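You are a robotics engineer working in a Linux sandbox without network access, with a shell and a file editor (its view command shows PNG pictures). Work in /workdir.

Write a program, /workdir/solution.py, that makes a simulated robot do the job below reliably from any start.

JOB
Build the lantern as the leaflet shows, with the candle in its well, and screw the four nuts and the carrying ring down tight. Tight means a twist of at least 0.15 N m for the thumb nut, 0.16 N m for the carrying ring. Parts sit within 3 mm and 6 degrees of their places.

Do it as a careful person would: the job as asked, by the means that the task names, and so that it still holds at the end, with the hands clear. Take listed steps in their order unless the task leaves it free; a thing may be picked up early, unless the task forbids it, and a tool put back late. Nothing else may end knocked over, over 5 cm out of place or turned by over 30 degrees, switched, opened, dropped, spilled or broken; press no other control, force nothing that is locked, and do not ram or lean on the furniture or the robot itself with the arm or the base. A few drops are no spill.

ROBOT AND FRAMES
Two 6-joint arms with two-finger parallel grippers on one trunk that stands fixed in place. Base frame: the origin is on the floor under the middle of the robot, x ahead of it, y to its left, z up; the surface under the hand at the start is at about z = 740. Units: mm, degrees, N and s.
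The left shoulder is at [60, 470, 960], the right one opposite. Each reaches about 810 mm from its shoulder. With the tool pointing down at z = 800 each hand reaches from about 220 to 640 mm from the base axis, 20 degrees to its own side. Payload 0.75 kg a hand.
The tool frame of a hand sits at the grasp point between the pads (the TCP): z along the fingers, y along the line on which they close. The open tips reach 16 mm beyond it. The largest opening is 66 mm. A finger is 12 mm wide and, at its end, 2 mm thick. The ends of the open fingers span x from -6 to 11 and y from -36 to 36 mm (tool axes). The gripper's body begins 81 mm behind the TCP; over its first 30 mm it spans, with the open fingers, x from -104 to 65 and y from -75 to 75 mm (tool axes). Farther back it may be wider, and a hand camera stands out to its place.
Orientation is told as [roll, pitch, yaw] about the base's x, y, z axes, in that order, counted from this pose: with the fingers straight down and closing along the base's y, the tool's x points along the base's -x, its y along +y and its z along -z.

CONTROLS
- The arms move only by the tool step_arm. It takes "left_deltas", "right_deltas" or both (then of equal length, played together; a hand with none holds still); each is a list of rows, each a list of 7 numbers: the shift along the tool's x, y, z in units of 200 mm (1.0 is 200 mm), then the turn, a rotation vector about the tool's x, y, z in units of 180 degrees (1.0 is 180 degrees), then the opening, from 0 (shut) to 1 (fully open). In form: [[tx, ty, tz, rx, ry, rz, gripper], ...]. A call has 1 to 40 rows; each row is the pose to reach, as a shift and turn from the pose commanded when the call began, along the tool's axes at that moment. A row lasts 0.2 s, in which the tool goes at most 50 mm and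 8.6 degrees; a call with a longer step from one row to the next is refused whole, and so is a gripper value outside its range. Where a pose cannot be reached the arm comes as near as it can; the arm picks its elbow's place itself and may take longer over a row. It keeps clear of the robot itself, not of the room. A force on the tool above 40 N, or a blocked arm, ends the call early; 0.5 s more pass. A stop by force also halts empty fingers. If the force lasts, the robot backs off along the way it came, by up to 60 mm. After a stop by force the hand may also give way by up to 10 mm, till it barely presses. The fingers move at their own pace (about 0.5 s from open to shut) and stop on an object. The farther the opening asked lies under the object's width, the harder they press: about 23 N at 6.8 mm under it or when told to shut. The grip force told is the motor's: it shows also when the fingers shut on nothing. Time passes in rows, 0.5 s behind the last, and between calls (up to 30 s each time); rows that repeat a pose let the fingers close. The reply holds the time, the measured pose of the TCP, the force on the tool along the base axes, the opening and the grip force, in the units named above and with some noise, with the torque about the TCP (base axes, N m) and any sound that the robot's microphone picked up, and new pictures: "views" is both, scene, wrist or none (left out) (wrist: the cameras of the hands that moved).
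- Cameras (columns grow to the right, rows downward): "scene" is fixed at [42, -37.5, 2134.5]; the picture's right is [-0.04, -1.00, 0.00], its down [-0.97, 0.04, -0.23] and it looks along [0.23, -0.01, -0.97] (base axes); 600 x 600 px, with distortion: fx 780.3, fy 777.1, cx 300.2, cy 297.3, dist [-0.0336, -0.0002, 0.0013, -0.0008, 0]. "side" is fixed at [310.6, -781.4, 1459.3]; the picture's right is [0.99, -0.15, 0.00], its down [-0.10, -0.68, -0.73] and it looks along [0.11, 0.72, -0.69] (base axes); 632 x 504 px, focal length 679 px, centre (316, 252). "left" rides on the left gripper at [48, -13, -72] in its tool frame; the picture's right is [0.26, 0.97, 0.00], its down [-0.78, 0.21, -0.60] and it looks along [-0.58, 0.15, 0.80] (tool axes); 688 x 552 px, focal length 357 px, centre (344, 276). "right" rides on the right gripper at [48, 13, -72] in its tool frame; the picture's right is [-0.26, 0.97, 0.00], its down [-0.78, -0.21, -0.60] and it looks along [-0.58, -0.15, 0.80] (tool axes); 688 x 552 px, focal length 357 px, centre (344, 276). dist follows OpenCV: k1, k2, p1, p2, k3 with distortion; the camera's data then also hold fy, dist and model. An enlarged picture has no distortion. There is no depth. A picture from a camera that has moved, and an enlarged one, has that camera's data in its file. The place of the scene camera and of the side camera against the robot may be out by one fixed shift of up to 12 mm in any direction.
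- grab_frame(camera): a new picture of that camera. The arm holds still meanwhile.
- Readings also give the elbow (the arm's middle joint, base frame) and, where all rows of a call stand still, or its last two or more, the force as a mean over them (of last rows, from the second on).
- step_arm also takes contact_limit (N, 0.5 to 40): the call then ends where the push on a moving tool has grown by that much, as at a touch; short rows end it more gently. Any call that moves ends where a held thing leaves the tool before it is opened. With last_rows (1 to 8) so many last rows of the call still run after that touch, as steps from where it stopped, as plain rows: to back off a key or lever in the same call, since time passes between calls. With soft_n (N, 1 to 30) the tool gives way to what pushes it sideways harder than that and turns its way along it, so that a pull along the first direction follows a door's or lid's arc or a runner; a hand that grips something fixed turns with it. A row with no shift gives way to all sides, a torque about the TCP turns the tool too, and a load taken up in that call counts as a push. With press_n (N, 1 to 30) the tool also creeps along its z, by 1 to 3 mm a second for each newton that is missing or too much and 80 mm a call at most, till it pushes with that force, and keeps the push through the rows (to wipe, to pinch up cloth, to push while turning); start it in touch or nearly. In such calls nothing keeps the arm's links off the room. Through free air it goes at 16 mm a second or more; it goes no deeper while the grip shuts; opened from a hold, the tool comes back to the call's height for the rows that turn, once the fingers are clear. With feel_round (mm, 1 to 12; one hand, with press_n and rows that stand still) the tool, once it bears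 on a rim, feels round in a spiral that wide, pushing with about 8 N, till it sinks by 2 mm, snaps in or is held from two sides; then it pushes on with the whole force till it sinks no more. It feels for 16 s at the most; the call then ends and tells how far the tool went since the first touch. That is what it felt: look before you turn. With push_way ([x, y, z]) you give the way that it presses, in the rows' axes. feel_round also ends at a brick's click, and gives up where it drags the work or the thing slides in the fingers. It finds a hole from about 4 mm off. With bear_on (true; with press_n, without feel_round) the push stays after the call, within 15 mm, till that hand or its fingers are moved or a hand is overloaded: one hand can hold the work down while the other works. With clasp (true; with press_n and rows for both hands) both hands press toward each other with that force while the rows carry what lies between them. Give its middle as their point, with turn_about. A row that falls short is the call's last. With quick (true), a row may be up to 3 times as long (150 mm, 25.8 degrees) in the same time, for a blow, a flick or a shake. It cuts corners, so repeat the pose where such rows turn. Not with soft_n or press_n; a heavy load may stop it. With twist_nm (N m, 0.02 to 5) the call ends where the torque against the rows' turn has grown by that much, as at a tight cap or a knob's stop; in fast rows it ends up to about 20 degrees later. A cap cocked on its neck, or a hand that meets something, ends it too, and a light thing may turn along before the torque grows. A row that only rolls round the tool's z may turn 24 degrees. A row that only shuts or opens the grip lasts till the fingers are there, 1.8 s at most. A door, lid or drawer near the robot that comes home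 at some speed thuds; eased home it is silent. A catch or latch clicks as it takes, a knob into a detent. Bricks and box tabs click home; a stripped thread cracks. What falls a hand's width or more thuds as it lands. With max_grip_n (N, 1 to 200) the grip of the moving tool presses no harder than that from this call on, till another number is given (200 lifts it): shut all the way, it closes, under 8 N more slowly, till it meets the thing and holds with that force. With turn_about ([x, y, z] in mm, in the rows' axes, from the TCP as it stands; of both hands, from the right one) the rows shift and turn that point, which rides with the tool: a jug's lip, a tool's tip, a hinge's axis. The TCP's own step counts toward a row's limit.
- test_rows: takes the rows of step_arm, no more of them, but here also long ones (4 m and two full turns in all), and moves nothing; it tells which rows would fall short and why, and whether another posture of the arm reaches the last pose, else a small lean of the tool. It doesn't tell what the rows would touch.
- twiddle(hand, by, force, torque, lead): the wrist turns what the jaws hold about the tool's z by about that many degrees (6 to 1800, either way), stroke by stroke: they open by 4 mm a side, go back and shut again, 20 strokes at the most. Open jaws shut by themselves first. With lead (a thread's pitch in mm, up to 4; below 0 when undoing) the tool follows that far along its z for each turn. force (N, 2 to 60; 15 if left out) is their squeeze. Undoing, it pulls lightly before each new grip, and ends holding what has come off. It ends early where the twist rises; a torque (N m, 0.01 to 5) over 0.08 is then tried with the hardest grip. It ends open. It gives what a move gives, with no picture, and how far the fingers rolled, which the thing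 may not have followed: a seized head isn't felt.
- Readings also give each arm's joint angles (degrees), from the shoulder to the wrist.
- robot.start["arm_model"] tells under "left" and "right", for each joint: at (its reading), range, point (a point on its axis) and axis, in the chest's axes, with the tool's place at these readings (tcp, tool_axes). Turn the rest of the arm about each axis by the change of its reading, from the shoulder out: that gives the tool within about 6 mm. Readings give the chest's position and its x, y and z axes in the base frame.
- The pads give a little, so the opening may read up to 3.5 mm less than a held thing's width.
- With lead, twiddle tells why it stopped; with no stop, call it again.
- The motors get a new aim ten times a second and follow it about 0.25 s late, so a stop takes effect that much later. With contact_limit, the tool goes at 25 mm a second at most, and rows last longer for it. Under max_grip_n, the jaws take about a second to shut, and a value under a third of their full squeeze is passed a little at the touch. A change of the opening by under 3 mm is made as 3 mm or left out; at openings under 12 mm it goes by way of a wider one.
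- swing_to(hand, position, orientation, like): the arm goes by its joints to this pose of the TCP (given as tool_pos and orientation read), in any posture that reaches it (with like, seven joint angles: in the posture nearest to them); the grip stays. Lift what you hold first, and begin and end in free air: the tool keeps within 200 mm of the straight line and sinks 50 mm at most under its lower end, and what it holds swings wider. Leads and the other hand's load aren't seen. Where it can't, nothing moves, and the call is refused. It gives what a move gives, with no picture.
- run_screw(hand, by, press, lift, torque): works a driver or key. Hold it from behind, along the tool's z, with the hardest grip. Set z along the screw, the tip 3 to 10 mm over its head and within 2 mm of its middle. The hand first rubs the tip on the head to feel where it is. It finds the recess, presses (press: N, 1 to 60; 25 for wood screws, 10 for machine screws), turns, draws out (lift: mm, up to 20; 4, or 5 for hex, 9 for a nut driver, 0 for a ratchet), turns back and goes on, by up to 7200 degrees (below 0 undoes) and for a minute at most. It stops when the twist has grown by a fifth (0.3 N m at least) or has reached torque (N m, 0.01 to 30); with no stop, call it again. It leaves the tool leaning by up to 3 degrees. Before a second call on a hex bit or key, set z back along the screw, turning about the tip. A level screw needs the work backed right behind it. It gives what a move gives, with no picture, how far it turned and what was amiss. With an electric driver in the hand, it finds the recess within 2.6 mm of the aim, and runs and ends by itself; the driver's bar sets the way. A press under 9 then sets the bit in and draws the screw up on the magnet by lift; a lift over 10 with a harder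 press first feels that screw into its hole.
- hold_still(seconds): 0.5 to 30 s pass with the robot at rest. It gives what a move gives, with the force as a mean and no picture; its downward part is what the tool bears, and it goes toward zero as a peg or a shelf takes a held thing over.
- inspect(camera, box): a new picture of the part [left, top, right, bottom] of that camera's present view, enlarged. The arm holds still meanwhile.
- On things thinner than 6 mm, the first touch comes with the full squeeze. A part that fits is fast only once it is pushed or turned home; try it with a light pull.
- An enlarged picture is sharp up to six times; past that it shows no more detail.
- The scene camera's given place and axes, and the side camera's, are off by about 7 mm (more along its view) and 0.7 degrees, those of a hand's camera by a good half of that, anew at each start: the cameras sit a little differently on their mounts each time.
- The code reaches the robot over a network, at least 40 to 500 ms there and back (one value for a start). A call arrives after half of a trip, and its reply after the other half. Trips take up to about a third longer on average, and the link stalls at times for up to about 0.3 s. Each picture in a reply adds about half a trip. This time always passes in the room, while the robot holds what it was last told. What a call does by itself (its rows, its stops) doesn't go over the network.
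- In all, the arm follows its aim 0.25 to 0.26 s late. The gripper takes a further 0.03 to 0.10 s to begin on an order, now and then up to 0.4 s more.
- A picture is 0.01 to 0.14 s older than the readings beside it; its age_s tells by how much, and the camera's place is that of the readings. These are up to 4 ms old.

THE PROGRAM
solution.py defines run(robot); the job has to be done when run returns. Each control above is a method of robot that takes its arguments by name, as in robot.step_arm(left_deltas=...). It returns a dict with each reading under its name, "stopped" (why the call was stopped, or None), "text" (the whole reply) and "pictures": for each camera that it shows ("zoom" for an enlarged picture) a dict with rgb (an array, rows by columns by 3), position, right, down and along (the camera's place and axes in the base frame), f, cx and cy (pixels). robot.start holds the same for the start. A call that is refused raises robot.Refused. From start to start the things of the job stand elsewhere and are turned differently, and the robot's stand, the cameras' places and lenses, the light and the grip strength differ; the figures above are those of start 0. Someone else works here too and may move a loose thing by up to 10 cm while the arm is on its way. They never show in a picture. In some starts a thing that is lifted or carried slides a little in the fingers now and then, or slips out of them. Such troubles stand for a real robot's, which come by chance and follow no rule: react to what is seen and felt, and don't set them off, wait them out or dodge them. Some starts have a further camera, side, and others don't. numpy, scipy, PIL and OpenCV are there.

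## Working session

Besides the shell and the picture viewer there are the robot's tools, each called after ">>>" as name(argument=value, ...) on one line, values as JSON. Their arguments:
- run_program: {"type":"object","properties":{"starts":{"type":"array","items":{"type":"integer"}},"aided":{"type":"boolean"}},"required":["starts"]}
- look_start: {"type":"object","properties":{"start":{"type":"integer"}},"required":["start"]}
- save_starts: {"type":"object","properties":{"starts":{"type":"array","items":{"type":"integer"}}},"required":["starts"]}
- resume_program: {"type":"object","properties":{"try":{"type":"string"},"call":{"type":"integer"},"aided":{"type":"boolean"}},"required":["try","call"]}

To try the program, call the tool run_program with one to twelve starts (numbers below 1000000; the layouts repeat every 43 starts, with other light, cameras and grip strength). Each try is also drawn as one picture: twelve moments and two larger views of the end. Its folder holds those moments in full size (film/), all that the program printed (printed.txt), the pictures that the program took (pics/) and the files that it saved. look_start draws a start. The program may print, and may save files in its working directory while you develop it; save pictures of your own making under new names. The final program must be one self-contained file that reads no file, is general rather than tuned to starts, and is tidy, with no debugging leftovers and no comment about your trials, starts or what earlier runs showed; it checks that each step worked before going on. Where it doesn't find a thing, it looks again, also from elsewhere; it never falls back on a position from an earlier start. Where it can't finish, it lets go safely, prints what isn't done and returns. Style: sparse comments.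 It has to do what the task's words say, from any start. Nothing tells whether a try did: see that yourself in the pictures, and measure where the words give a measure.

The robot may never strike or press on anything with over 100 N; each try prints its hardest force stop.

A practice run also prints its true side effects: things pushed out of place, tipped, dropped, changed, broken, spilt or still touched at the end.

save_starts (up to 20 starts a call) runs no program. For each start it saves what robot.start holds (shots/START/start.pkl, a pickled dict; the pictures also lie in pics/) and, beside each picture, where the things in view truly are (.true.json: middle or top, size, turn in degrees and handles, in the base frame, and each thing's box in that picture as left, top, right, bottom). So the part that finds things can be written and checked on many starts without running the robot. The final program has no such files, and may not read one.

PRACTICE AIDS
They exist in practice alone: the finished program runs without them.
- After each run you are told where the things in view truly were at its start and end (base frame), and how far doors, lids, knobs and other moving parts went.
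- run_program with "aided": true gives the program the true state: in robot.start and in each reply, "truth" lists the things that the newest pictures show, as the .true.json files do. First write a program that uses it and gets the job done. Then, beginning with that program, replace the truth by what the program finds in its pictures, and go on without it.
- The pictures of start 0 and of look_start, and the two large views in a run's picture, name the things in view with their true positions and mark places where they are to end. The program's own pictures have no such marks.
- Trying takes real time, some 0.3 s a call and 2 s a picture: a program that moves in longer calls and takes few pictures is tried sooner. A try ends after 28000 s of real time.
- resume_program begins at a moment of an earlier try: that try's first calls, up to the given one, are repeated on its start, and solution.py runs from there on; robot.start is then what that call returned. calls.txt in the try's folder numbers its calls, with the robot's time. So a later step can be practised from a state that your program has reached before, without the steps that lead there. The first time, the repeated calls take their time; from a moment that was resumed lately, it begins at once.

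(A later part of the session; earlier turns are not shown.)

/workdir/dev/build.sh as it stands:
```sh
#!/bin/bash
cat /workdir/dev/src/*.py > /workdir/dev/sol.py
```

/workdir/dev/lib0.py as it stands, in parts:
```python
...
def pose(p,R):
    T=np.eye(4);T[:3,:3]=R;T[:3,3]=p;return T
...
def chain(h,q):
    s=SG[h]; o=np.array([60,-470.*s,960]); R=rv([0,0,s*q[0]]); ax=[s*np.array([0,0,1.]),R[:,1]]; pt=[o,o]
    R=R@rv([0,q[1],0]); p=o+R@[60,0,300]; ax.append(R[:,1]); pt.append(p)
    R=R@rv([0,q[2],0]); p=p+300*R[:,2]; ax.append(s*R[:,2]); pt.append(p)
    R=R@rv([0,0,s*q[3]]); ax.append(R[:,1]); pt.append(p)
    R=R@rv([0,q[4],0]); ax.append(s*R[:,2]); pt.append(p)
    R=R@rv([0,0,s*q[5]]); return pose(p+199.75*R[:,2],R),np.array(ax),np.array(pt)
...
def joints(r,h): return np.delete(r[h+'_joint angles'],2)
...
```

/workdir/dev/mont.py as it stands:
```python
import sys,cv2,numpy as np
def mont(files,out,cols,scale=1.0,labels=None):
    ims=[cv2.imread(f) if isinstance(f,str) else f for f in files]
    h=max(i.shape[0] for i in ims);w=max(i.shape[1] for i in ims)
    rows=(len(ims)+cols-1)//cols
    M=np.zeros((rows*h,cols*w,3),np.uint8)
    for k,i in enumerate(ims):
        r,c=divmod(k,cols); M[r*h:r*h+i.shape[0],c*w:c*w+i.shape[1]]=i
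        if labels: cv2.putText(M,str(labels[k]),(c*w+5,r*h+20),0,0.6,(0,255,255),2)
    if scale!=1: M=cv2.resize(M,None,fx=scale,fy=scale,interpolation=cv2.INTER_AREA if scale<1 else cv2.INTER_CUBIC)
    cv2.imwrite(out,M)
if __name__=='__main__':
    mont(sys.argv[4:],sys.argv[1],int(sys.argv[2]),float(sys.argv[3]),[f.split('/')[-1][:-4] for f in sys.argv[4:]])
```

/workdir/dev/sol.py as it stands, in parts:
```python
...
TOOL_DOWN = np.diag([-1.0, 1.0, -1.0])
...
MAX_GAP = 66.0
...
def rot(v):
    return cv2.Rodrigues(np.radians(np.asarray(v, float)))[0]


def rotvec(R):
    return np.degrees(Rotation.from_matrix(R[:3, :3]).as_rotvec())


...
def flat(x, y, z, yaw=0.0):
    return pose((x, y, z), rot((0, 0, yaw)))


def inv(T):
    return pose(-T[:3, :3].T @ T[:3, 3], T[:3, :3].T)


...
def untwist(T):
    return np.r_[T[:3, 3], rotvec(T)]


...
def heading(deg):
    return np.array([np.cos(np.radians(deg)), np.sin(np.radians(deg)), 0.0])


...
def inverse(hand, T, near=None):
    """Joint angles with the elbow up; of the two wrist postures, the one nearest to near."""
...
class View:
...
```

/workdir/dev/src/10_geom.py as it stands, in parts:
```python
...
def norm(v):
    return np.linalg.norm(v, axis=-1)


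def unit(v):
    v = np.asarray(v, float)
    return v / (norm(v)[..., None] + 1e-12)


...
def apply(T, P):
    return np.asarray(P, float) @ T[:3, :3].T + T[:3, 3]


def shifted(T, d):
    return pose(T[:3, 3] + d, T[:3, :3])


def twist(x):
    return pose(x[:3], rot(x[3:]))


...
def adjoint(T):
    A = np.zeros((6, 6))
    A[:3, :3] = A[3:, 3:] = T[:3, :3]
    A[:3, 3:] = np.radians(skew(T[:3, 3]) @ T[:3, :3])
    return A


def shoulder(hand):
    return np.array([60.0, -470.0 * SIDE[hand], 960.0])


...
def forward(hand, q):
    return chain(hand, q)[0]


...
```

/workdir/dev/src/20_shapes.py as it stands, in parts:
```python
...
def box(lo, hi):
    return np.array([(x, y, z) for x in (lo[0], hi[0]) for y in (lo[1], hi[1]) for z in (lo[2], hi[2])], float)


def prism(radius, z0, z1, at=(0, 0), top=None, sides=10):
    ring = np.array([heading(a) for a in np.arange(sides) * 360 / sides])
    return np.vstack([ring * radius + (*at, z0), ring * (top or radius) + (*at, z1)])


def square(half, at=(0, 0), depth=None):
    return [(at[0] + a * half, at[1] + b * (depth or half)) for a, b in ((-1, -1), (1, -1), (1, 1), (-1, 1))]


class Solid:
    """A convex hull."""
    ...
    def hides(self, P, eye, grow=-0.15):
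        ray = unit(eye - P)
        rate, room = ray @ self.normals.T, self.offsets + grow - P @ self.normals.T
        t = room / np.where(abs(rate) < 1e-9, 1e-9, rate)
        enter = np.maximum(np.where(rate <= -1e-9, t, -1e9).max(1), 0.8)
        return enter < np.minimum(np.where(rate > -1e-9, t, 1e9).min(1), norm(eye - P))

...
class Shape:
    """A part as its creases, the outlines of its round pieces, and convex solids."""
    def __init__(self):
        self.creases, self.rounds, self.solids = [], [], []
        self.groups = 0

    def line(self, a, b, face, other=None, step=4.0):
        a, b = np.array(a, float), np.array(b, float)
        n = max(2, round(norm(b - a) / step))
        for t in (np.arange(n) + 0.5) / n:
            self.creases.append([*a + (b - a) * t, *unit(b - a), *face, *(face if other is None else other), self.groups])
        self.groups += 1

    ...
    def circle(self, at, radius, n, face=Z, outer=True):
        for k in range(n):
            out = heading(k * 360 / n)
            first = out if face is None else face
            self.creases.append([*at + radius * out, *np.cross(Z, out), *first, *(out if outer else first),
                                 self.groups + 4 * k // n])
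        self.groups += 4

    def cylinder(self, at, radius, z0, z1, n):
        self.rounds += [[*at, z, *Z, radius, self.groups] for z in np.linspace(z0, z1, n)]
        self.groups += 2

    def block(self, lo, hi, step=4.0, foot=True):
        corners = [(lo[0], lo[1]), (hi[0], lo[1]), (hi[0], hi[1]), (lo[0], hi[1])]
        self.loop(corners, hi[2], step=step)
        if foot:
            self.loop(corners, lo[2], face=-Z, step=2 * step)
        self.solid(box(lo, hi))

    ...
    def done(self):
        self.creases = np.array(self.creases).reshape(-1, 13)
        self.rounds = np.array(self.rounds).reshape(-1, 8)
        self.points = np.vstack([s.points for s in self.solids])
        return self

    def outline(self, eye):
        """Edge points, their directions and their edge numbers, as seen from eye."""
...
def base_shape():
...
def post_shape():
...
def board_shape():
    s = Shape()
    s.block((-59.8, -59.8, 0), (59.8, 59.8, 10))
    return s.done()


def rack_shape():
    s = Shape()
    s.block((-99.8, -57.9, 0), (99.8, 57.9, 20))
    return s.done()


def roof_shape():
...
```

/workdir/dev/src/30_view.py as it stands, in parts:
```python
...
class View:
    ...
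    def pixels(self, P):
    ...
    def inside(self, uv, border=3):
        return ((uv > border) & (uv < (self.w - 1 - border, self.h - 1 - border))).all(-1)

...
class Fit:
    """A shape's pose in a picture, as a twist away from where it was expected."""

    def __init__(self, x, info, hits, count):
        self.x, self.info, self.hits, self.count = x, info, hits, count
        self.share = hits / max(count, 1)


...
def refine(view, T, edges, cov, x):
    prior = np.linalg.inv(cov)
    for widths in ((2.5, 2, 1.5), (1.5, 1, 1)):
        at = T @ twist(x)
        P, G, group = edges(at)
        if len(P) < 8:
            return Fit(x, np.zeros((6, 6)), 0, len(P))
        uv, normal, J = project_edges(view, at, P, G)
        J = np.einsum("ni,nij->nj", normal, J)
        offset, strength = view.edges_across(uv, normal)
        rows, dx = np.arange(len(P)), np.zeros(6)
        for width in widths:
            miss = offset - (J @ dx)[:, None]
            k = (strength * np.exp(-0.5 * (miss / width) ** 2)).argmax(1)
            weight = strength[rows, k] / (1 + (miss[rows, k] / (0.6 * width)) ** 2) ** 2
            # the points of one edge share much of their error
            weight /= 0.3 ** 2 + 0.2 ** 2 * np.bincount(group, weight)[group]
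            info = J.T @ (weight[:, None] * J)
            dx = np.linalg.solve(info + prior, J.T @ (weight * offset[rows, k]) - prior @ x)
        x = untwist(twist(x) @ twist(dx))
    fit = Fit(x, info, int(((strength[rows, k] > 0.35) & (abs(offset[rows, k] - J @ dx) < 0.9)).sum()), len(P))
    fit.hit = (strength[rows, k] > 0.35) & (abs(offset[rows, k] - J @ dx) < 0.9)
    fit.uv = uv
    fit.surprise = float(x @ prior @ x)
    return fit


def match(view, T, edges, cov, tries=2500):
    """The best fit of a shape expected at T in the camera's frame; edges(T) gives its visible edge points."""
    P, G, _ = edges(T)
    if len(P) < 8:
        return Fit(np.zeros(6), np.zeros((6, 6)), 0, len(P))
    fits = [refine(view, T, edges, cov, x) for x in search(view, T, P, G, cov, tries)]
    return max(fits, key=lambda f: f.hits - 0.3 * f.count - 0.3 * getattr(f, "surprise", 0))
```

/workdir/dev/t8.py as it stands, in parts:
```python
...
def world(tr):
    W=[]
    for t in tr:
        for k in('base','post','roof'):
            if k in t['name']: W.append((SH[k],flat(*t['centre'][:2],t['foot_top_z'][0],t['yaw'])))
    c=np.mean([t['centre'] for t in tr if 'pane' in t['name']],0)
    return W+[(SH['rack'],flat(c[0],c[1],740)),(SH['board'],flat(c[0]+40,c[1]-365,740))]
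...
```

View /workdir/view/a.png

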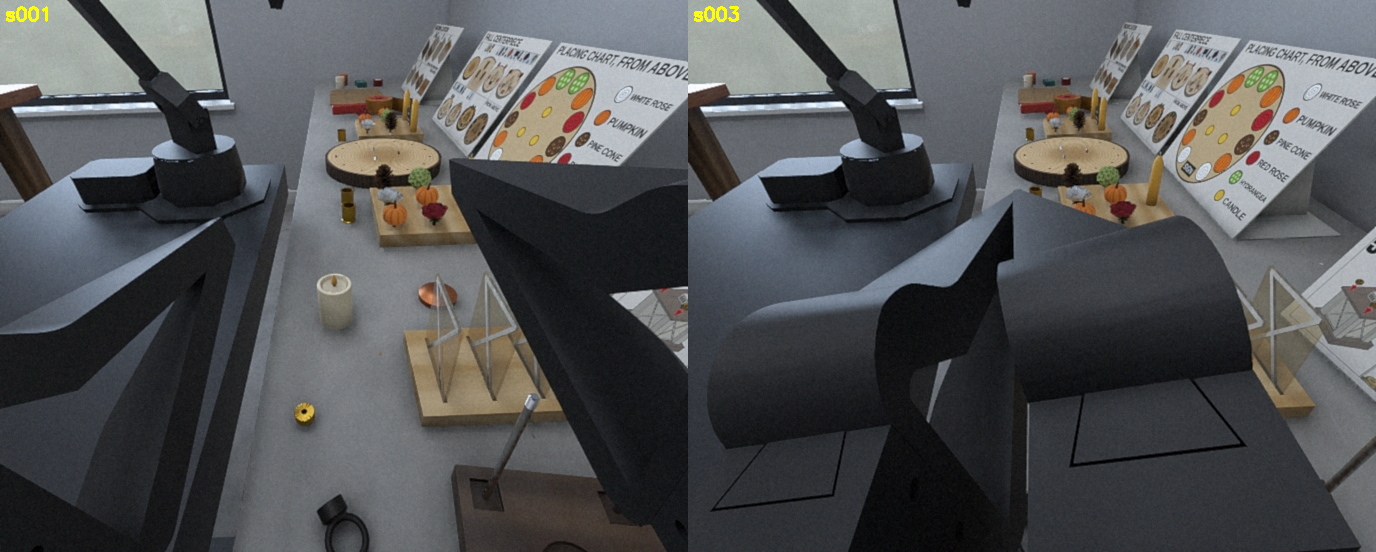

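```bash
cd /workdir; python3 - <<'E'
s=open('dev/src/20_shapes.py').read()
s=s.rstrip()+'''


def pane_shape():
    s = Shape()
    w, h = 43.5, 113.5
    for a, b in (((-w, 0, 0), (w, 0, 0)), ((-w, 0, 0), (-w, 0, h)), ((w, 0, 0), (w, 0, h)), ((-w, 0, h), (w, 0, h))):
        s.line(a, b, Y, -Y)
    s.solid(box((-w, -1.5, 0), (w, 1.5, h)))
    s.clear = True
    return s.done()


def nut_shape():
    s = Shape()
    s.circle(12 * Z, 10.5, 24)
    s.circle(0 * Z, 10.5, 24, face=-Z)
    s.circle(13 * Z, 3.2, 12, outer=False)
    s.cylinder((0, 0), 10.5, 3, 9, 3)
    s.solid(prism(10.4, 0, 12))
    return s.done()


def cowl_shape():
    s = Shape()
    s.circle(8 * Z, 27, 36)
    s.circle(0 * Z, 27, 36, face=-Z)
    s.circle(16 * Z, 3.8, 12, outer=False)
    s.solid(np.vstack([prism(26.8, 0, 8), prism(5, 8, 16)]))
    return s.done()


def candle_shape():
    s = Shape()
    s.circle(64 * Z, 22, 32)
    s.circle(0 * Z, 22, 32, face=-Z)
    s.cylinder((0, 0), 22, 6, 58, 10)
    s.solid(prism(21.9, 0, 64))
    s.solid(prism(3, 62, 76, sides=4))
    return s.done()


def ring_shape():
    s = Shape()
    s.circle(15 * Z, 12, 24)
    s.circle(0 * Z, 12, 24, face=-Z)
    s.cylinder((0, 0), 12, 3, 12, 4)
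    s.solid(prism(11.9, 0, 15))
    s.hoop(31 * Z, 15.5, 3, 32)
    return s.done()


def finger_points(side, gap):
    levels = ((16, -3, 10, 0, 2), (-38, -22, 24, 3, 24), (-52, -27, 27, 4, 26), (-81, -19, 19, 5, 26))
    return np.array([(x, side * (gap / 2 + y), z) for z, x0, x1, y0, y1 in levels for x in (x0, x1) for y in (y0, y1)])


SHAPES = {"base": base_shape(), "post": post_shape(), "board": board_shape(), "rack": rack_shape(),
          "roof": roof_shape(), "pane": pane_shape(), "nut": nut_shape(), "cowl": cowl_shape(),
          "candle": candle_shape(), "ring": ring_shape()}
FINGERS = {side: Solid(finger_points(side, 0)) for side in (1, -1)}
PALM = [Solid(box((-20, -76, -106), (30, 76, -81))), Solid(box((-119, -22, -140), (25, 22, -94))),
        Solid(box((-32, -32, -225), (32, 32, -100)))]
LENS = Solid(box((20, -26, -96), (65, 26, -74)))
LIMB = Solid(box((-30, -30, -20), (30, 30, 320)))
PLATFORM = Solid(box((-400, -640, 700), (168, 640, 836)))
'''
s=s.replace('''        self.groups = 0

''','''        self.groups, self.clear = 0, False

''')
s=s.replace('''    def block(self''','''    def hoop(self, middle, radius, tube, n):
        outs = [np.array([h[0], 0, h[1]]) for h in map(heading, np.arange(n) * 360 / n)]
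        for k, out in enumerate(outs):
            self.rounds.append([*middle + radius * out, *np.cross(Y, out), tube, self.groups + 2 * (4 * k // n)])
        self.groups += 8
        for a, b in zip(outs[::4], outs[4::4] + outs[:1]):
            self.solid([middle + c * (radius + r) + y * Y for c in (a, b) for r in (-2, 2) for y in (-2, 2)])

    def block(self''')
open('dev/src/20_shapes.py','w').write(s)
E
cat > dev/src/40_world.py <<'E'


# ---------------------------------------------------------------- what is where

TABLE = 740.0
RESTING = (1, 1, 0.1, 0.03, 0.03, 1)
FIT_NOISE = np.diag([0.08, 0.08, 0.08, 0.03, 0.03, 0.03]) ** 2


class Frame:
    """A pose in its parent's frame. Its error is six states of the world's Kalman filter."""

    def __init__(self, world, local, parent, sd):
        self.world, n = world, len(world.P)
        self.at = slice(n, n + 6)
        world.P = np.pad(world.P, (0, 6))
        world.frames.append(self)
        self.put(local, parent, sd)

    @property
    def T(self):
        return self.local if self.parent is None else self.parent.T @ self.local

    @property
    def p(self):
        return self.T[:3, 3]

    def put(self, local, parent, sd):
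        self.local, self.parent = local, parent
        self.world.P[self.at] = self.world.P[:, self.at] = 0
        self.loosen(sd)

    def loosen(self, sd, about=np.eye(4)):
        A = adjoint(about)
        self.world.P[self.at, self.at] += A @ np.diag(np.square(sd)) @ A.T

    def attach(self, parent):
        local, J = self.T, self.jacobian()
        if parent is not None:
            local, J = inv(parent.T) @ local, self.jacobian_in(parent)
        A = np.eye(len(self.world.P))
        A[self.at] = J
        self.local, self.parent, self.world.P = local, parent, A @ self.world.P @ A.T

    def own_jacobian(self):
        return np.eye(6)

    def jacobian(self):
        J = np.zeros((6, len(self.world.P)))
        if self.parent is not None:
            J = adjoint(inv(self.local)) @ self.parent.jacobian()
        J[:, self.at] = self.own_jacobian()
        return J

    def jacobian_in(self, other):
        return self.jacobian() - adjoint(inv(self.T) @ other.T) @ other.jacobian()

    def doubt_in(self, other):
        H = self.jacobian_in(other)
        return H @ self.world.P @ H.T

    def correct(self, x):
        self.local = self.local @ twist(x)

    def under(self, other):
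        return self is other or (self.parent is not None and self.parent.under(other))


class Joints(Frame):
    """The wrist's flange, from the joints' readings and their unknown offsets."""

    def __init__(self, world, hand, q):
        self.hand, self.q, self.offsets = hand, q, np.zeros(6)
        root = Frame(world, pose(shoulder(hand)), None, (4, 4, 4, 0.3, 0.3, 0.3))
        super().__init__(world, np.eye(4), root, (1, 1, 1.3, 2, 2.5, 2.5))
        self.correct(0)

    def correct(self, x):
        self.offsets = self.offsets + x
        self.local = shifted(forward(self.hand, self.q + self.offsets), -shoulder(self.hand))

    def own_jacobian(self):
        T, axes, points = chain(self.hand, self.q + self.offsets)
        return np.hstack([np.radians(np.cross(axes, T[:3, 3] - points)) @ T[:3, :3], axes @ T[:3, :3]]).T


class Body(Frame):
    def __init__(self, world, kind, T, sd):
        super().__init__(world, T, None, sd)
        self.kind, self.shape, self.placed = kind, SHAPES[kind], False

    def solids(self):
        return [(self.T, s) for s in self.shape.solids]


class World:
    def __init__(self):
        self.P, self.frames, self.bodies, self.arms = np.zeros((0, 0)), [], [], {}

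    def add(self, kind, T, sd):
        self.bodies.append(Body(self, kind, T, sd))
        return self.bodies[-1]

    def of(self, kind):
        return [b for b in self.bodies if b.kind == kind]

    def absorb(self, H, cov, x, info):
        """Takes in the best twist x of a measurement with the prior cov and the information info."""
        prior = np.linalg.inv(cov)
        gain = self.P @ H.T @ prior
        self.P = self.P - gain @ (cov - np.linalg.inv(info + prior)) @ gain.T
        self.P = (self.P + self.P.T) / 2
        step = gain @ x
        for frame in self.frames:
            frame.correct(step[frame.at])

    def screens(self, camera, but=()):
        """What may hide an edge: solids in the camera's frame, each with a margin."""
        back = inv(camera.T)
        found = [(back @ T, s, 0.5) for b in self.bodies if b not in but and not b.shape.clear for T, s in b.solids()]
        found.append((back, PLATFORM, 3))
        for arm in self.arms.values():
            if camera is arm.camera:
                found += [(back @ T, s, 0.6) for T, s in arm.fingers()]
            else:
                found += [(back @ T, s, 5) for T, s in arm.solids()]
        return found

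    @staticmethod
    def unhidden(view, P, screens):
        """Which of the points P, in the camera's frame, show in the view."""
        ok = (P[:, 2] > 15) & view.inside(view.pixels(P))
        rays, far = unit(P), norm(P)
        for T, solid, margin in screens:
            middle = apply(T, solid.middle)
            reach = solid.radius + margin
            near = ok & (norm(np.cross(rays, middle)) < reach) & (far > norm(middle) - reach)
            if near.any():
                back = inv(T)
                ok[near] = ~solid.hides(apply(back, P[near]), back[:3, 3], margin)
        return ok

    def edges(self, view, parts, screens):
        """A function that gives the visible edge points of some rigidly joined shapes at a pose."""
        def visible(T):
            found = []
            for k, (shape, local) in enumerate(parts):
                P, G, group = shape.outline(inv(T @ local)[:3, 3])
                found.append((apply(local, P), G @ local[:3, :3].T, group + 100 * k))
            P, G, group = map(np.concatenate, zip(*found))
            own = [(T @ local, s, -0.15) for shape, local in parts if not shape.clear for s in shape.solids]
            ok = self.unhidden(view, apply(T, P), screens + own)
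            return P[ok], G[ok], group[ok]
        return visible

    def measure(self, view, camera, bodies, noise=FIT_NOISE, least=0.55):
        """Fits bodies as one rigid group; the estimate is corrected only by a good fit."""
        first = bodies[0]
        H = first.jacobian_in(camera)
        cov = H @ self.P @ H.T + noise
        parts = [(b.shape, inv(first.T) @ b.T) for b in bodies]
        fit = match(view, inv(camera.T) @ first.T, self.edges(view, parts, self.screens(camera, bodies)), cov)
        fit.good = fit.hits >= 12 and fit.share >= least and fit.surprise < 30
        if fit.good:
            self.absorb(H, cov, fit.x, np.linalg.inv(np.linalg.inv(fit.info + 1e-6 * np.eye(6)) + noise)
                        if False else fit.info)
        return fit
E
python3 - <<'E'
s=open('/workdir/dev/src/40_world.py').read()
s=s.replace('''            self.absorb(H, cov, fit.x, np.linalg.inv(np.linalg.inv(fit.info + 1e-6 * np.eye(6)) + noise)
                        if False else fit.info)
''','''            self.absorb(H, cov, fit.x, fit.info)
''')
open('/workdir/dev/src/40_world.py','w').write(s)
s=open('/workdir/dev/src/30_view.py').read()
s=s.replace('''    def __init__(self, x, info, hits, count):
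        self.x, self.info, self.hits, self.count = x, info, hits, count
        self.share = hits / max(count, 1)
''','''    def __init__(self, x, info=None, hit=(), uv=(), surprise=0.0):
        self.x, self.info, self.hit, self.uv, self.surprise = x, info, hit, uv, surprise
        self.hits, self.count = int(np.sum(hit)), len(hit)
        self.share = self.hits / max(self.count, 1)
        self.good = False
''')
s=s.replace("return Fit(x, np.zeros((6, 6)), 0, len(P))","return Fit(x)").replace("return Fit(np.zeros(6), np.zeros((6, 6)), 0, len(P))","return Fit(np.zeros(6))")
a=s.index("    fit = Fit(x, info, int(("); b=s.index("def match")
s=s[:a]+'''    hit = (strength[rows, k] > 0.35) & (abs(offset[rows, k] - J @ dx) < 0.9)
    return Fit(x, info, hit, uv, float(x @ prior @ x))


'''+s[b:]
s=s.replace('getattr(f, "surprise", 0)','f.surprise')
open('/workdir/dev/src/30_view.py','w').write(s)
E
```

```text
(no output)
```

```bash
cd /workdir; cat > dev/src/50_arm.py <<'E'


# ---------------------------------------------------------------- the arms

FRICTION = np.array([0.15, 0.65, 0.3, 0.15, 0.2, 0.2])
LOWEST = np.array([-150, -95, 22, -110, 12, -165])
HIGHEST = np.array([150, 66, 170, 110, 121, 165])
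FLEX = np.array([0.3, 0.3, 0.3, 0.06, 0.06, 0.06])


def between(A, B, t):
    return pose(A[:3, 3] + t * (B[:3, 3] - A[:3, 3]), A[:3, :3] @ rot(t * rotvec(inv(A) @ B)))


class Arm:
    def __init__(self, robot, world, hand):
        self.robot, self.world, self.hand = robot, world, hand
        read = self.read_pose(robot.start)
        self.mount = inv(read) @ View(robot.start["pictures"][hand]).told
        self.joints = Joints(world, hand, inverse(hand, read))
        self.tool = Frame(world, np.eye(4), self.joints, FLEX)
        self.camera = Frame(world, self.mount, self.tool, (3, 3, 3, 0.4, 0.4, 0.4))
        self.aim = self.q.copy()
        self.read(robot.start)
        self.opening = self.gap
        world.arms[hand] = self

    @property
    def q(self):
        return self.joints.q

    @property
    def T(self):
        return self.tool.T

    @property
    def held(self):
        return next((b for b in self.world.bodies if b.parent is self.tool), None)

    def read_pose(self, reply):
        turn = Rotation.from_euler("xyz", reply[self.hand + "_orientation"], degrees=True)
        return pose(reply[self.hand + "_tool_pos"], turn.as_matrix() @ TOOL_DOWN)

    def read(self, reply):
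        self.reply = reply
        self.gap = reply[self.hand + "_finger_gap"]
        self.force = np.array(reply.get(self.hand + "_mean force", reply[self.hand + "_contact_force"]))
        self.arrive(self.read_pose(reply))
        return reply

    def arrive(self, read):
        q = inverse(self.hand, read, self.q)
        keep, at = np.exp(-norm(q - self.q) / 40), self.tool.at
        self.world.P[at] *= keep
        self.world.P[:, at] *= keep
        self.tool.loosen(FLEX * np.sqrt(1 - keep ** 2))
        self.tool.local = twist(keep * untwist(self.tool.local))
        self.joints.q = q
        self.joints.correct(0)

    def picture(self, zoom=None):
        if zoom is None:
            view = View(self.robot.grab_frame(camera=self.hand)["pictures"][self.hand])
        else:
            view = View(self.robot.inspect(camera=self.hand, box=zoom)["pictures"]["zoom"])
        self.arrive(view.told @ inv(self.mount))
        return view

    def fingers(self, T=None):
        T = self.T if T is None else T
        return [(T @ pose(side * self.gap / 2 * Y), solid) for side, solid in FINGERS.items()]

    def solids(self):
        points = chain(self.hand, self.q + self.joints.offsets)[2]
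        limbs = []
        for a, b in (points[1:3], points[2:4]):
            z = unit(b - a)
            y = unit(np.cross(Z, z))
            limbs.append((pose(a, np.array([np.cross(y, z), y, z]).T), LIMB))
        return self.fingers() + [(self.T, s) for s in PALM + [LENS]] + limbs

    def solve(self, T):
        """The readings at which the tool truly has the pose T."""
        nominal = shifted(inv(self.joints.parent.T) @ T @ inv(self.tool.local), shoulder(self.hand))
        return inverse(self.hand, nominal) - self.joints.offsets

    def pose_at(self, q):
        flange = shifted(forward(self.hand, q + self.joints.offsets), -shoulder(self.hand))
        return self.joints.parent.T @ flange @ self.tool.local

    def play(self, path, opening=None, free=True, **options):
        """Follows a path of joint readings, leading each joint by its friction."""
        if opening is not None:
            self.opening = float(np.clip(opening, 0, MAX_GAP))
        for k in range(0, len(path), 40):
            start, lead, aims = self.q, self.aim - self.q, []
            for before, q in zip([start] + path[k:], path[k:k + 40]):
                lead = np.clip(lead + 4 * (q - before), -FRICTION, FRICTION)
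                aims.append(q + lead)
            back = inv(forward(self.hand, self.aim))
            steps = [untwist(back @ forward(self.hand, q)) for q in aims]
            rows = [[*map(float, x / (200, 200, 200, 180, 180, 180)), self.opening / MAX_GAP] for x in steps]
            reply = self.read(self.robot.step_arm(**{self.hand + "_deltas": rows}, **options))
            if reply["stopped"] or "press_n" in options:
                self.aim = self.q.copy()
                return reply["stopped"]
            self.aim = aims[-1]
            if free:
                lag = self.aim - self.q
                stuck = lag - np.clip(lag, -1.3 * FRICTION, 1.3 * FRICTION)
                self.aim = self.aim - np.where(abs(self.q - start) > 0.15, 0.7 * (lag - lead), stuck)
        return None

    def line(self, T, step=30.0, start=None):
        A = self.T if start is None else start
        x = untwist(inv(A) @ T)
        n = int(max(1, np.ceil(norm(x[:3]) / step), np.ceil(norm(x[3:]) / min(6, step))))
        return [self.solve(between(A, T, (k + 1) / n)) for k in range(n)]

    def curve(self, corners, step=38.0):
        """Rows along straight pieces in joint space, eased at both ends."""
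        qs = np.vstack([np.linspace(a, b, 25)[1:] for a, b in zip([self.q] + corners, corners)])
        qs = np.vstack([self.q, qs])
        poses = [forward(self.hand, q) for q in qs]
        steps = np.array([untwist(inv(A) @ B) for A, B in zip(poses, poses[1:])])
        effort = np.max([norm(steps[:, :3]) / step, norm(steps[:, 3:]) / 7.2, abs(np.diff(qs, axis=0)).max(1) / 14], 0)
        effort = np.r_[0, np.cumsum(effort + 1e-9)]
        pace = np.ones(int(np.ceil(effort[-1])) + 1)
        pace[[0, -1]] = 0.5
        marks = np.cumsum(pace) / pace.sum() * effort[-1]
        return list(np.array([np.interp(marks, effort, q) for q in qs.T]).T)

    def move(self, T, step=30.0, **options):
        path = self.line(T, step)
        return self.play(path + path[-1:], **options)

    def settle(self, T, point=(0, 0, 0), within=0.6, tries=6):
        """Corrects until a point of the tool is within so many mm of where it lies with the tool at T."""
        for _ in range(tries):
            miss = apply(T, point) - apply(self.T, point)
            if norm(miss * (1, 1, 0.6)) < within and norm(rotvec(inv(self.T) @ T)) < 0.3 + within / 2:
                return True
            if self.move(T):
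                break
        return False

    def grip(self, opening, **options):
        """Moves the fingers alone."""
        self.opening = float(np.clip(opening, 0, MAX_GAP))
        rows = [[0.0] * 6 + [self.opening / MAX_GAP]] * 2
        self.read(self.robot.step_arm(**{self.hand + "_deltas": rows}, **options))
E
cat > dev/h.py <<'E'
# dev harness
import sys,pickle,json; sys.path.insert(0,'/workdir/dev')
from sol import *
import sol
np.set_printoptions(precision=2,suppress=True,linewidth=170)
KIND={'lantern base':'base','grooved corner post':'post','lantern pane':'pane','flameless pillar candle':'candle','lantern roof':'roof','copper cowl':'cowl','thumb nut':'nut'}
def from_truth(world,truth):
    for t in truth:
        k=KIND.get(t['name'])
        if k: world.add(k,flat(*t['centre'][:2],t['foot_top_z'][0],t['yaw']),(1,1,.1 if k not in('post','pane') else .5,.03,.03,1))
    c=np.mean([b.p for b in world.of('pane')],0)
    world.add('rack',flat(c[0],c[1],740),RESTING); world.add('board',flat(c[0]+40,c[1]-365,740),RESTING)
def down(p,yaw=0,tilt=0,toward=0):
    return pose(p,rot(tilt*np.cross(-Z,heading(toward)))@rot((0,0,yaw))@TOOL_DOWN)
def aim_camera(arm,target,dist,toward,slope,v=-0.35):
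    """tool pose whose camera sees target at picture height v, from the given direction"""
    ray=heading(toward)*np.cos(np.radians(slope))-Z*np.sin(np.radians(slope))
    best=None
    for roll in range(0,360,15):
        a=arm.camera.local[:3,:3]@unit([0,v,1]); k=np.cross(a,ray); R=rot(ray*roll)@rot(unit(k)*np.degrees(np.arccos(a@ray)))
        T=pose(target-ray*dist-R@arm.camera.local[:3,3],R); q=arm.solve(T)
        if (q<LOWEST).any() or (q>HIGHEST).any(): continue
        c=T[2,2]*100+abs(q[5])*.1
        if best is None or c<best[0]: best=c,T
    return best and best[1]
N=[0]
def overlay(view,fits,name=None,scale=1):
    im=view.rgb[...,::-1].copy(); im=(255*(im/255.)**.75).astype(np.uint8)
    if scale!=1: im=cv2.resize(im,None,fx=scale,fy=scale,interpolation=cv2.INTER_CUBIC)
    for f in fits:
        for (u,v),h in zip(f.uv,f.hit): cv2.circle(im,(int(((u+.5)*scale-.5)*8),int(((v+.5)*scale-.5)*8)),6,((0,255,0) if f.good else (255,200,0)) if h else (0,0,255),-1,cv2.LINE_AA,3)
    cv2.imwrite(name or f'o{N[0]:03d}.png',im); N[0]+=1
def look(world,arm,kinds=('base','rack','board','roof','post'),save=False):
    v=arm.picture(); fits=[]
    big=[b for k in('base','rack','board','roof','post') for b in world.of(k) if b.parent is None]
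    if np.sqrt(np.diag(big[0].doubt_in(arm.camera)))[:3].max()>5: world.measure(v,arm.camera,big,np.diag([1,1,1,.3,.3,.3])**2)
    for k in kinds:
        for b in world.of(k): fits.append(world.measure(v,arm.camera,[b])); fits[-1].body=b
    if save: overlay(v,fits)
    return v,fits
def keep(world,arm,v,tag):
    pickle.dump(dict(rgb=v.rgb,f=v.f,c=v.c,cam=arm.camera.T,tool=arm.T,gap=arm.gap,hand=arm.hand,tag=tag,bodies=[(b.kind,b.T) for b in world.bodies]),open(f'k{N[0]:03d}.pkl','wb')); cv2.imwrite(f'k{N[0]:03d}.png',v.rgb[...,::-1]); N[0]+=1
PARK=np.array([-70,-35,110,0,95,-50.])
def setup(robot,hands=('left','right'),views=4):
    world=World(); A={h:Arm(robot,world,h) for h in('left','right')}
    for a in A.values(): a.play(a.curve([a.solve(shifted(a.T,60*Z)),PARK]))
    from_truth(world,robot.grab_frame(camera='scene')['truth'])
    base=world.of('base')[0]
    for h in hands:
        a=A[h]; to=np.degrees(np.arctan2(*(base.p-shoulder(h))[1::-1]))
        for k,(yaw,tilt,r) in enumerate(((0,0,380),(70,25,430),(-100,20,450),(20,-15,400))[:views]):
            T=down(shoulder(h)+heading(to)*r+Z*90,to+yaw,tilt,to)
            a.play(a.curve([a.solve(T)])); v,f=look(world,a)
            print(h,[(x.body.kind,round(x.share,2)) for x in f if x.count>20],np.sqrt(np.diag(base.doubt_in(a.tool))))
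        print(h,a.joints.offsets,untwist(inv(a.mount)@a.camera.local))
        if h!=hands[-1]: a.play(a.curve([PARK]))
    return world,A
E
bash dev/build.sh; cat > solution.py <<'E'
import sys; sys.path.insert(0,'/workdir/dev')
from h import *
def run(robot):
    world,A=setup(robot)
    def tour(a,p,dirs,tag):
        for dist,toward,slope in dirs:
            T=aim_camera(a,np.array(p,float),dist,toward,slope)
            if T is None: print('no',tag,toward,slope); continue
            up=lambda T:a.solve(pose([*T[:2,3],max(T[2,3],1000)],T[:3,:3]))
            s=a.play(a.curve([up(a.T),up(T),a.solve(T)]))
            if s: print(s)
            ok=a.settle(T); v,f=look(world,a); keep(world,a,v,tag)
            c=v.pixels(apply(inv(a.camera.T),p)); w={'pane':120}.get(tag,70); c=np.clip(c,(w*1.25,w),(688-w*1.25,552-w))
            keep(world,a,a.picture([int(c[0]-w*1.25),int(c[1]-w),int(c[0]+w*1.25),int(c[1]+w)]),tag)
    r,l=A['right'],A['left']
    tour(r,(280,-20,748),[(200,60,88),(220,30,55),(220,110,55),(200,0,70)],'ring')
    tour(r,(268,-346,746),[(160,30,88),(220,60,50),(220,0,50)],'nut')
    r.play(r.curve([r.solve(shifted(r.T,200*Z)),PARK]))
    l.play(l.curve([l.solve(down((300,300,1050)))]))
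    tour(l,(418,289,748),[(220,-30,88),(240,-30,50),(240,-70,50)],'cowl')
    tour(l,(271,254,780),[(240,-30,88),(260,-30,50),(260,-80,45)],'candle')
    tour(l,(380,150,810),[(280,-10,45),(280,-50,55),(260,-60,80)],'pane')
E
```

```text
(no output)
```

>>> run_program(starts=[0], aided=true)

```text
start 0: the program crashed; ended at 109 s after 63 calls; force stops 0; side effects: none; picture: runs/011_start0/film.png
truly, at the start (base frame, mm): lantern base middle [433.0, -37.0, 819.0], turned 172.0 degrees; grooved corner post middle [460.0, -180.0, 810.0], turned -90.0 degrees; lantern pane middle [380.0, 150.0, 803.0], turned -90.0 degrees; grooved corner post middle [530.0, -180.0, 810.0], turned 0.0 degrees; lantern pane middle [430.0, 150.0, 803.0], turned -90.0 degrees; grooved corner post middle [460.0, -250.0, 810.0], turned 0.0 degrees; lantern pane middle [480.0, 150.0, 803.0], turned -90.0 degrees; grooved corner post middle [530.0, -250.0, 810.0], turned 90.0 degrees; lantern pane middle [530.0, 150.0, 803.0], turned -90.0 degrees; flameless pillar candle middle [271.0, 254.0, 778.0], turned -132.0 degrees; lantern roof middle [497.0, -363.0, 774.0], turned 167.0 degrees; copper cowl middle [418.0, 289.0, 748.0], turned 6.0 degrees; thumb nut middle [316.0, -59.0, 746.0], turned 127.0 degrees; thumb nut middle [268.0, -346.0, 746.0], turned -88.0 degrees; thumb nut middle [237.0, 107.0, 746.0], turned 133.0 degrees; thumb nut middle [270.0, -98.0, 746.0], turned 33.0 degrees
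truly, at the end (base frame, mm): lantern base middle [432.0, -38.0, 819.0], turned 172.0 degrees; grooved corner post middle [460.0, -180.0, 810.0], turned -90.0 degrees; lantern pane middle [380.0, 150.0, 803.0], turned -90.0 degrees; grooved corner post middle [530.0, -180.0, 810.0], turned 0.0 degrees; lantern pane middle [430.0, 150.0, 803.0], turned -90.0 degrees; grooved corner post middle [460.0, -250.0, 810.0], turned 0.0 degrees; lantern pane middle [480.0, 150.0, 803.0], turned -90.0 degrees; grooved corner post middle [530.0, -250.0, 810.0], turned 90.0 degrees; lantern pane middle [530.0, 150.0, 803.0], turned -90.0 degrees; flameless pillar candle middle [271.0, 254.0, 778.0], turned -132.0 degrees; lantern roof middle [497.0, -363.0, 774.0], turned 167.0 degrees; copper cowl middle [418.0, 289.0, 748.0], turned 6.0 degrees; thumb nut middle [316.0, -59.0, 746.0], turned 127.0 degrees; thumb nut middle [268.0, -346.0, 746.0], turned -88.0 degrees; thumb nut middle [237.0, 107.0, 746.0], turned 133.0 degrees; thumb nut middle [270.0, -98.0, 746.0], turned 33.0 degrees
left [('base', 0.95), ('rack', 0.88), ('board', 0.98), ('roof', 0.9), ('post', 0.9), ('post', 0.86), ('post', 0.86), ('post', 0.8)] [4.12 4.12 3.53 0.4  0.4  0.4 ]
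left [('base', 0.93), ('rack', 0.84), ('board', 0.96), ('post', 0.96), ('post', 0.91), ('post', 0.9)] [2.04 0.77 2.61 0.16 0.24 0.36]
left [('base', 0.94), ('rack', 1.0), ('board', 0.93), ('roof', 0.88), ('post', 0.83), ('post', 0.91), ('post', 0.83), ('post', 0.83)] [0.51 0.54 1.01 0.11 0.11 0.37]
left [('base', 0.92), ('rack', 0.84), ('board', 0.96), ('post', 0.92)] [1.5  1.46 0.95 0.1  0.1  0.38]
left [ 0.43  0.1  -0.17 -1.06  2.06  0.89] [ 2.66 -1.46  0.6   0.45 -0.01 -0.11]
right [('base', 0.92), ('rack', 0.86), ('board', 1.0), ('roof', 0.9), ('post', 0.9), ('post', 0.92), ('post', 0.61)] [4.11 3.98 3.3  0.39 0.39 0.4 ]
right [('base', 0.9), ('rack', 0.87)] [0.8  1.86 2.57 0.22 0.16 0.36]
right [('base', 0.89), ('board', 0.9), ('roof', 0.96), ('post', 0.93), ('post', 0.9), ('post', 0.88), ('post', 0.78)] [0.43 0.42 1.11 0.09 0.12 0.37]
right [('base', 0.89), ('rack', 0.84), ('board', 0.99), ('roof', 0.93), ('post', 0.94), ('post', 0.8)] [1.41 0.94 0.97 0.08 0.1  0.38]
right [-0.48 -0.07 -0.12  1.78  0.2  -1.87] [ 1.96  3.75 -3.06 -0.29 -0.01 -0.13]
Traceback (most recent call last):
  File "solution.py", line 17, in run
    tour(r,(268,-346,746),[(160,30,88),(220,60,50),(220,0,50)],'nut')
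    ~~~~^^^^^^^^^^^^^^^^^^^^^^^^^^^^^^^^^^^^^^^^^^^^^^^^^^^^^^^^^^^^^
  File "solution.py", line 12, in tour
    ok=a.settle(T); v,f=look(world,a); keep(world,a,v,tag)
  File "/workdir/dev/sol.py", line 835, in settle
    if self.move(T):
       ~~~~~~~~~^^^
  File "/workdir/dev/sol.py", line 827, in move
    return self.play(path + path[-1:], **options)
           ~~~~~~~~~^^^^^^^^^^^^^^^^^^^^^^^^^^^^^
  File "/workdir/dev/sol.py", line 795, in play
    reply = self.read(self.robot.step_arm(**{self.hand + "_deltas": rows}, **options))
                      ~~~~~~~~~~~~~~~~~~~^^^^^^^^^^^^^^^^^^^^^^^^^^^^^^^^^^^^^^^^^^^^
Refused: row 1 steps farther than a row can; nothing moved
```

```bash
cd /workdir; tail -5 runs/011_start0/calls.txt | cut -c1-400; python3 dev/mont.py view/a.png 4 0.5 runs/011_start0/k0*.png; ls runs/011_start0
```

```text
58 103.5 s step_arm
59 104.6 s step_arm
60 104.7 s grab_frame
61 105.1 s inspect
62 109.2 s step_arm
calls.txt
film
film.png
k000.pkl
k000.png
k001.pkl
k001.png
k002.pkl
k002.png
k003.pkl
k003.png
k004.pkl
k004.png
k005.pkl
k005.png
k006.pkl
k006.png
k007.pkl
k007.png
k008.pkl
k008.png
k009.pkl
k009.png
k010.pkl
k010.png
k011.pkl
k011.png
pics
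printed.txt
solution.py
```

View /workdir/runs/011_start0/film.png

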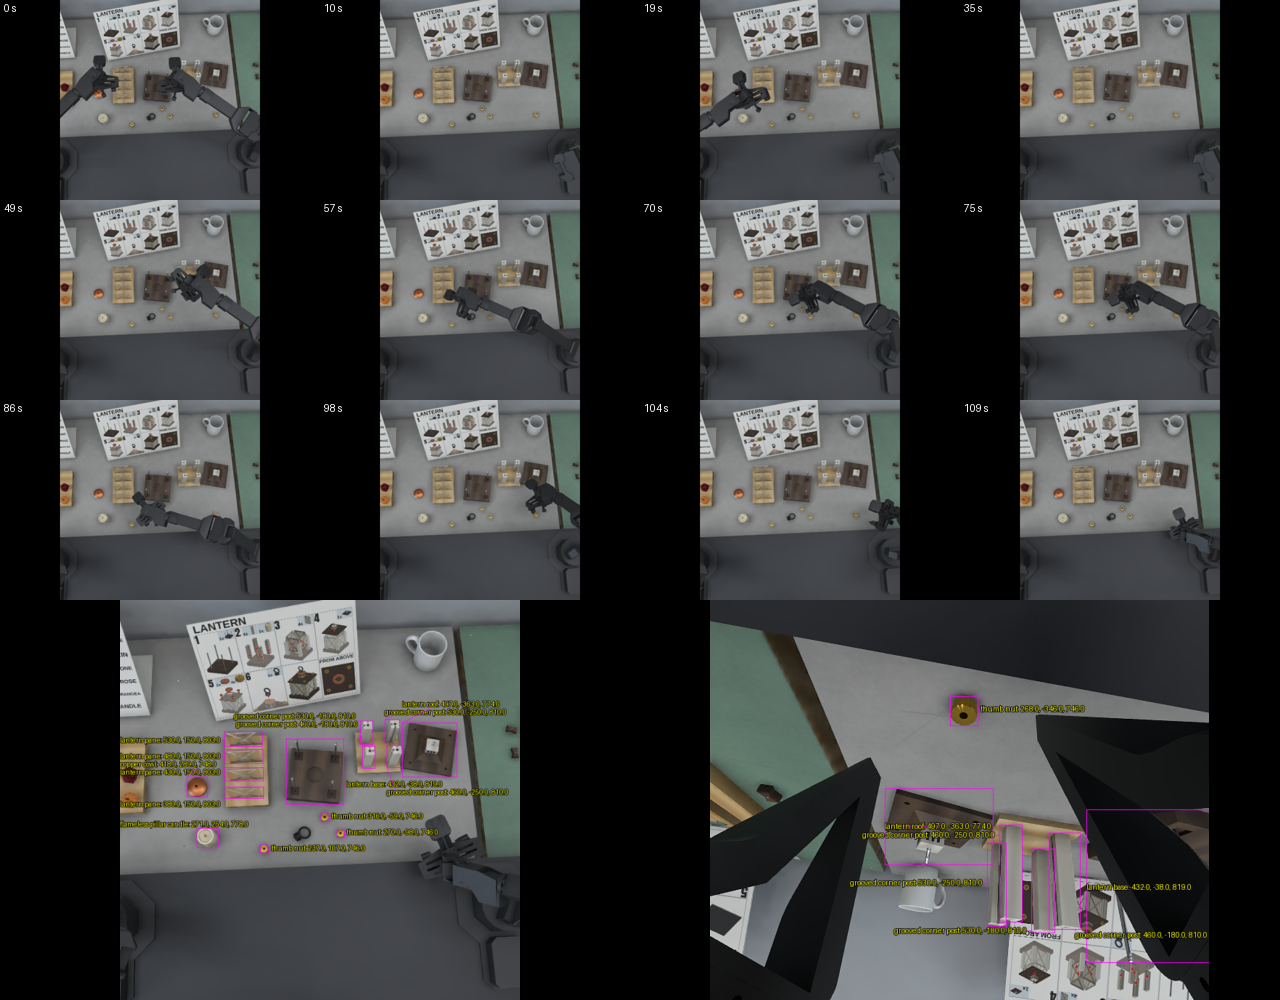

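```bash
cd /workdir; python3 - <<'E'
s=open('dev/src/50_arm.py').read()
a=s.index("    def play("); b=s.index("    def line(")
s=s[:a]+'''    def play(self, path, opening=None, free=True, **options):
        """Follows a path of joint readings, leading each joint by its friction. Returns why it stopped, if it did."""
        if opening is not None:
            self.opening = float(np.clip(opening, 0, MAX_GAP))
        path = list(path)
        while path:
            start = before = self.q
            lead, aims = self.aim - self.q, [self.aim]
            while path and len(aims) < 36:
                lead = np.clip(lead + 4 * (path[0] - before), -FRICTION, FRICTION)
                before = path.pop(0)
                x = untwist(inv(forward(self.hand, aims[-1])) @ forward(self.hand, before + lead))
                aims += list(np.linspace(aims[-1], before + lead, 2 + int(max(norm(x[:3]) / 46, norm(x[3:]) / 8)))[1:])
            back, aims = inv(forward(self.hand, self.aim)), aims[1:41]
            steps = [untwist(back @ forward(self.hand, q)) for q in aims]
            rows = [[*map(float, x / (200, 200, 200, 180, 180, 180)), self.opening / MAX_GAP] for x in steps]
            reply = self.read(self.robot.step_arm(**{self.hand + "_deltas": rows}, **options))
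            if reply["stopped"] or "press_n" in options:
                self.aim = self.q.copy()
                return reply["stopped"]
            self.aim = aims[-1]
            if free:
                lag = self.aim - self.q
                stuck = lag - np.clip(lag, -1.3 * FRICTION, 1.3 * FRICTION)
                self.aim = self.aim - np.where(abs(self.q - start) > 0.15, 0.7 * (lag - lead), stuck)
        return None

'''+s[b:]
open('dev/src/50_arm.py','w').write(s)
s=open('dev/h.py').read()
s+='''
USUAL=('time_s','left_','right_','chest','left joints','right joints')
class Logged:
    def __init__(s,robot):
        s.r=robot; s.start=robot.start; s.Refused=robot.Refused; s.f=open('log.txt','w'); s.n=0; s.t0=time.time()
    def note(s,*a): print(*a,file=s.f,flush=True)
    def __getattr__(s,name):
        def call(**k):
            s.n+=1
            h='left' if 'left_deltas' in k or k.get('hand')=='left' else 'right'
            rows=k.get(h+'_deltas'); o={a:b for a,b in k.items() if 'deltas' not in a}
            head=f"#{s.n} [{time.time()-s.t0:.0f}] {name.replace('step_arm',h[0].upper())} {o or ''}"
            if rows: head+=f" {len(rows)}r {np.round(np.array(rows[-1])*[200,200,200,180,180,180,66],1).tolist()}"
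            try: r=getattr(s.r,name)(**k)
            except Exception as e: s.note(head,'REFUSED',e); raise
            if h+'_tool_pos' in r:
                head+=f" -> t{r['time_s']} {r[h+'_tool_pos']} {r[h+'_orientation']} F{r.get(h+'_mean force',r[h+'_contact_force'])} M{r[h+'_moment']} gap {r[h+'_finger_gap']} g{r[h+'_grip_force']}"
                ex=[l for l in r['text'].split('\\n') if not l.startswith(USUAL)]
                if ex: head+='\\n      ! '+' | '.join(ex)
            s.note(head); return r
        return call
'''
open('dev/h.py','w').write(s)
s=open('solution.py').read()
s=s.replace("    world,A=setup(robot)","    robot=Logged(robot); world,A=setup(robot)").replace("[(160,30,88),(220,60,50),(220,0,50)]","[(160,30,88),(200,100,60),(200,130,55)]").replace("[(200,60,88),(220,30,55),(220,110,55),(200,0,70)]","[(220,60,88),(240,30,60),(260,110,60),(220,0,70)]")
open('solution.py','w').write(s)
E
bash dev/build.sh
```

```text
(no output)
```

>>> run_program(starts=[0], aided=true)

```text
start 0: the program ran to its end; ended at 183 s after 124 calls; force stops 0; side effects: none; picture: runs/012_start0/film.png
truly, at the start (base frame, mm): lantern base middle [433.0, -37.0, 819.0], turned 172.0 degrees; grooved corner post middle [460.0, -180.0, 810.0], turned -90.0 degrees; lantern pane middle [380.0, 150.0, 803.0], turned -90.0 degrees; grooved corner post middle [530.0, -180.0, 810.0], turned 0.0 degrees; lantern pane middle [430.0, 150.0, 803.0], turned -90.0 degrees; grooved corner post middle [460.0, -250.0, 810.0], turned 0.0 degrees; lantern pane middle [480.0, 150.0, 803.0], turned -90.0 degrees; grooved corner post middle [530.0, -250.0, 810.0], turned 90.0 degrees; lantern pane middle [530.0, 150.0, 803.0], turned -90.0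 degrees; flameless pillar candle middle [271.0, 254.0, 778.0], turned -132.0 degrees; lantern roof middle [497.0, -363.0, 774.0], turned 167.0 degrees; copper cowl middle [418.0, 289.0, 748.0], turned 6.0 degrees; thumb nut middle [316.0, -59.0, 746.0], turned 127.0 degrees; thumb nut middle [268.0, -346.0, 746.0], turned -88.0 degrees; thumb nut middle [237.0, 107.0, 746.0], turned 133.0 degrees; thumb nut middle [270.0, -98.0, 746.0], turned 33.0 degrees
truly, at the end (base frame, mm): lantern base middle [433.0, -37.0, 819.0], turned 172.0 degrees; grooved corner post middle [460.0, -180.0, 810.0], turned -90.0 degrees; lantern pane middle [380.0, 150.0, 803.0], turned -90.0 degrees; grooved corner post middle [530.0, -180.0, 810.0], turned 0.0 degrees; lantern pane middle [430.0, 150.0, 803.0], turned -90.0 degrees; grooved corner post middle [460.0, -250.0, 810.0], turned 0.0 degrees; lantern pane middle [480.0, 150.0, 803.0], turned -90.0 degrees; grooved corner post middle [530.0, -250.0, 810.0], turned 90.0 degrees; lantern pane middle [530.0, 150.0, 803.0], turned -90.0 degrees; flameless pillar candle middle [271.0, 254.0, 778.0], turned -132.0 degrees; lantern roof middle [497.0, -363.0, 774.0], turned 167.0 degrees; copper cowl middle [418.0, 289.0, 748.0], turned 6.0 degrees; thumb nut middle [316.0, -59.0, 746.0], turned 127.0 degrees; thumb nut middle [251.0, -398.0, 746.0], turned -86.0 degrees; thumb nut middle [237.0, 107.0, 746.0], turned 133.0 degrees; thumb nut middle [270.0, -98.0, 746.0], turned 33.0 degrees
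left [('base', 0.94), ('rack', 0.88), ('board', 0.95), ('roof', 0.89), ('post', 0.87), ('post', 0.87), ('post', 0.82), ('post', 0.82)] [4.12 4.11 3.53 0.4  0.4  0.4 ]
left [('base', 0.93), ('rack', 0.88), ('board', 0.98), ('post', 0.91), ('post', 0.95), ('post', 0.89)] [2.05 0.76 2.6  0.16 0.24 0.36]
left [('base', 0.93), ('rack', 1.0), ('board', 0.99), ('roof', 0.89), ('post', 0.83), ('post', 0.88), ('post', 0.82), ('post', 0.82)] [0.49 0.55 0.98 0.11 0.11 0.37]
left [('base', 0.94), ('rack', 0.84), ('board', 0.92), ('post', 0.93)] [1.49 1.46 0.94 0.09 0.1  0.38]
left [ 0.38 -0.   -0.11 -1.04  2.13  0.82] [ 2.67 -1.33  0.34  0.44 -0.01 -0.1 ]
right [('base', 0.91), ('rack', 0.85), ('board', 0.99), ('roof', 0.92), ('post', 0.95), ('post', 0.92), ('post', 0.52)] [4.11 3.98 3.3  0.39 0.39 0.4 ]
right [('base', 0.9), ('rack', 0.88)] [0.81 1.86 2.56 0.22 0.17 0.36]
right [('base', 0.87), ('board', 0.87), ('roof', 0.96), ('post', 0.93), ('post', 0.89), ('post', 0.9), ('post', 0.82)] [0.43 0.42 1.11 0.09 0.13 0.37]
right [('base', 0.88), ('rack', 0.83), ('board', 0.96), ('roof', 0.94), ('post', 0.94), ('post', 0.8)] [1.43 0.95 0.97 0.07 0.11 0.38]
right [-0.52 -0.09 -0.12  1.77  0.23 -1.92] [ 2.15  3.65 -2.81 -0.29 -0.03 -0.12]
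```

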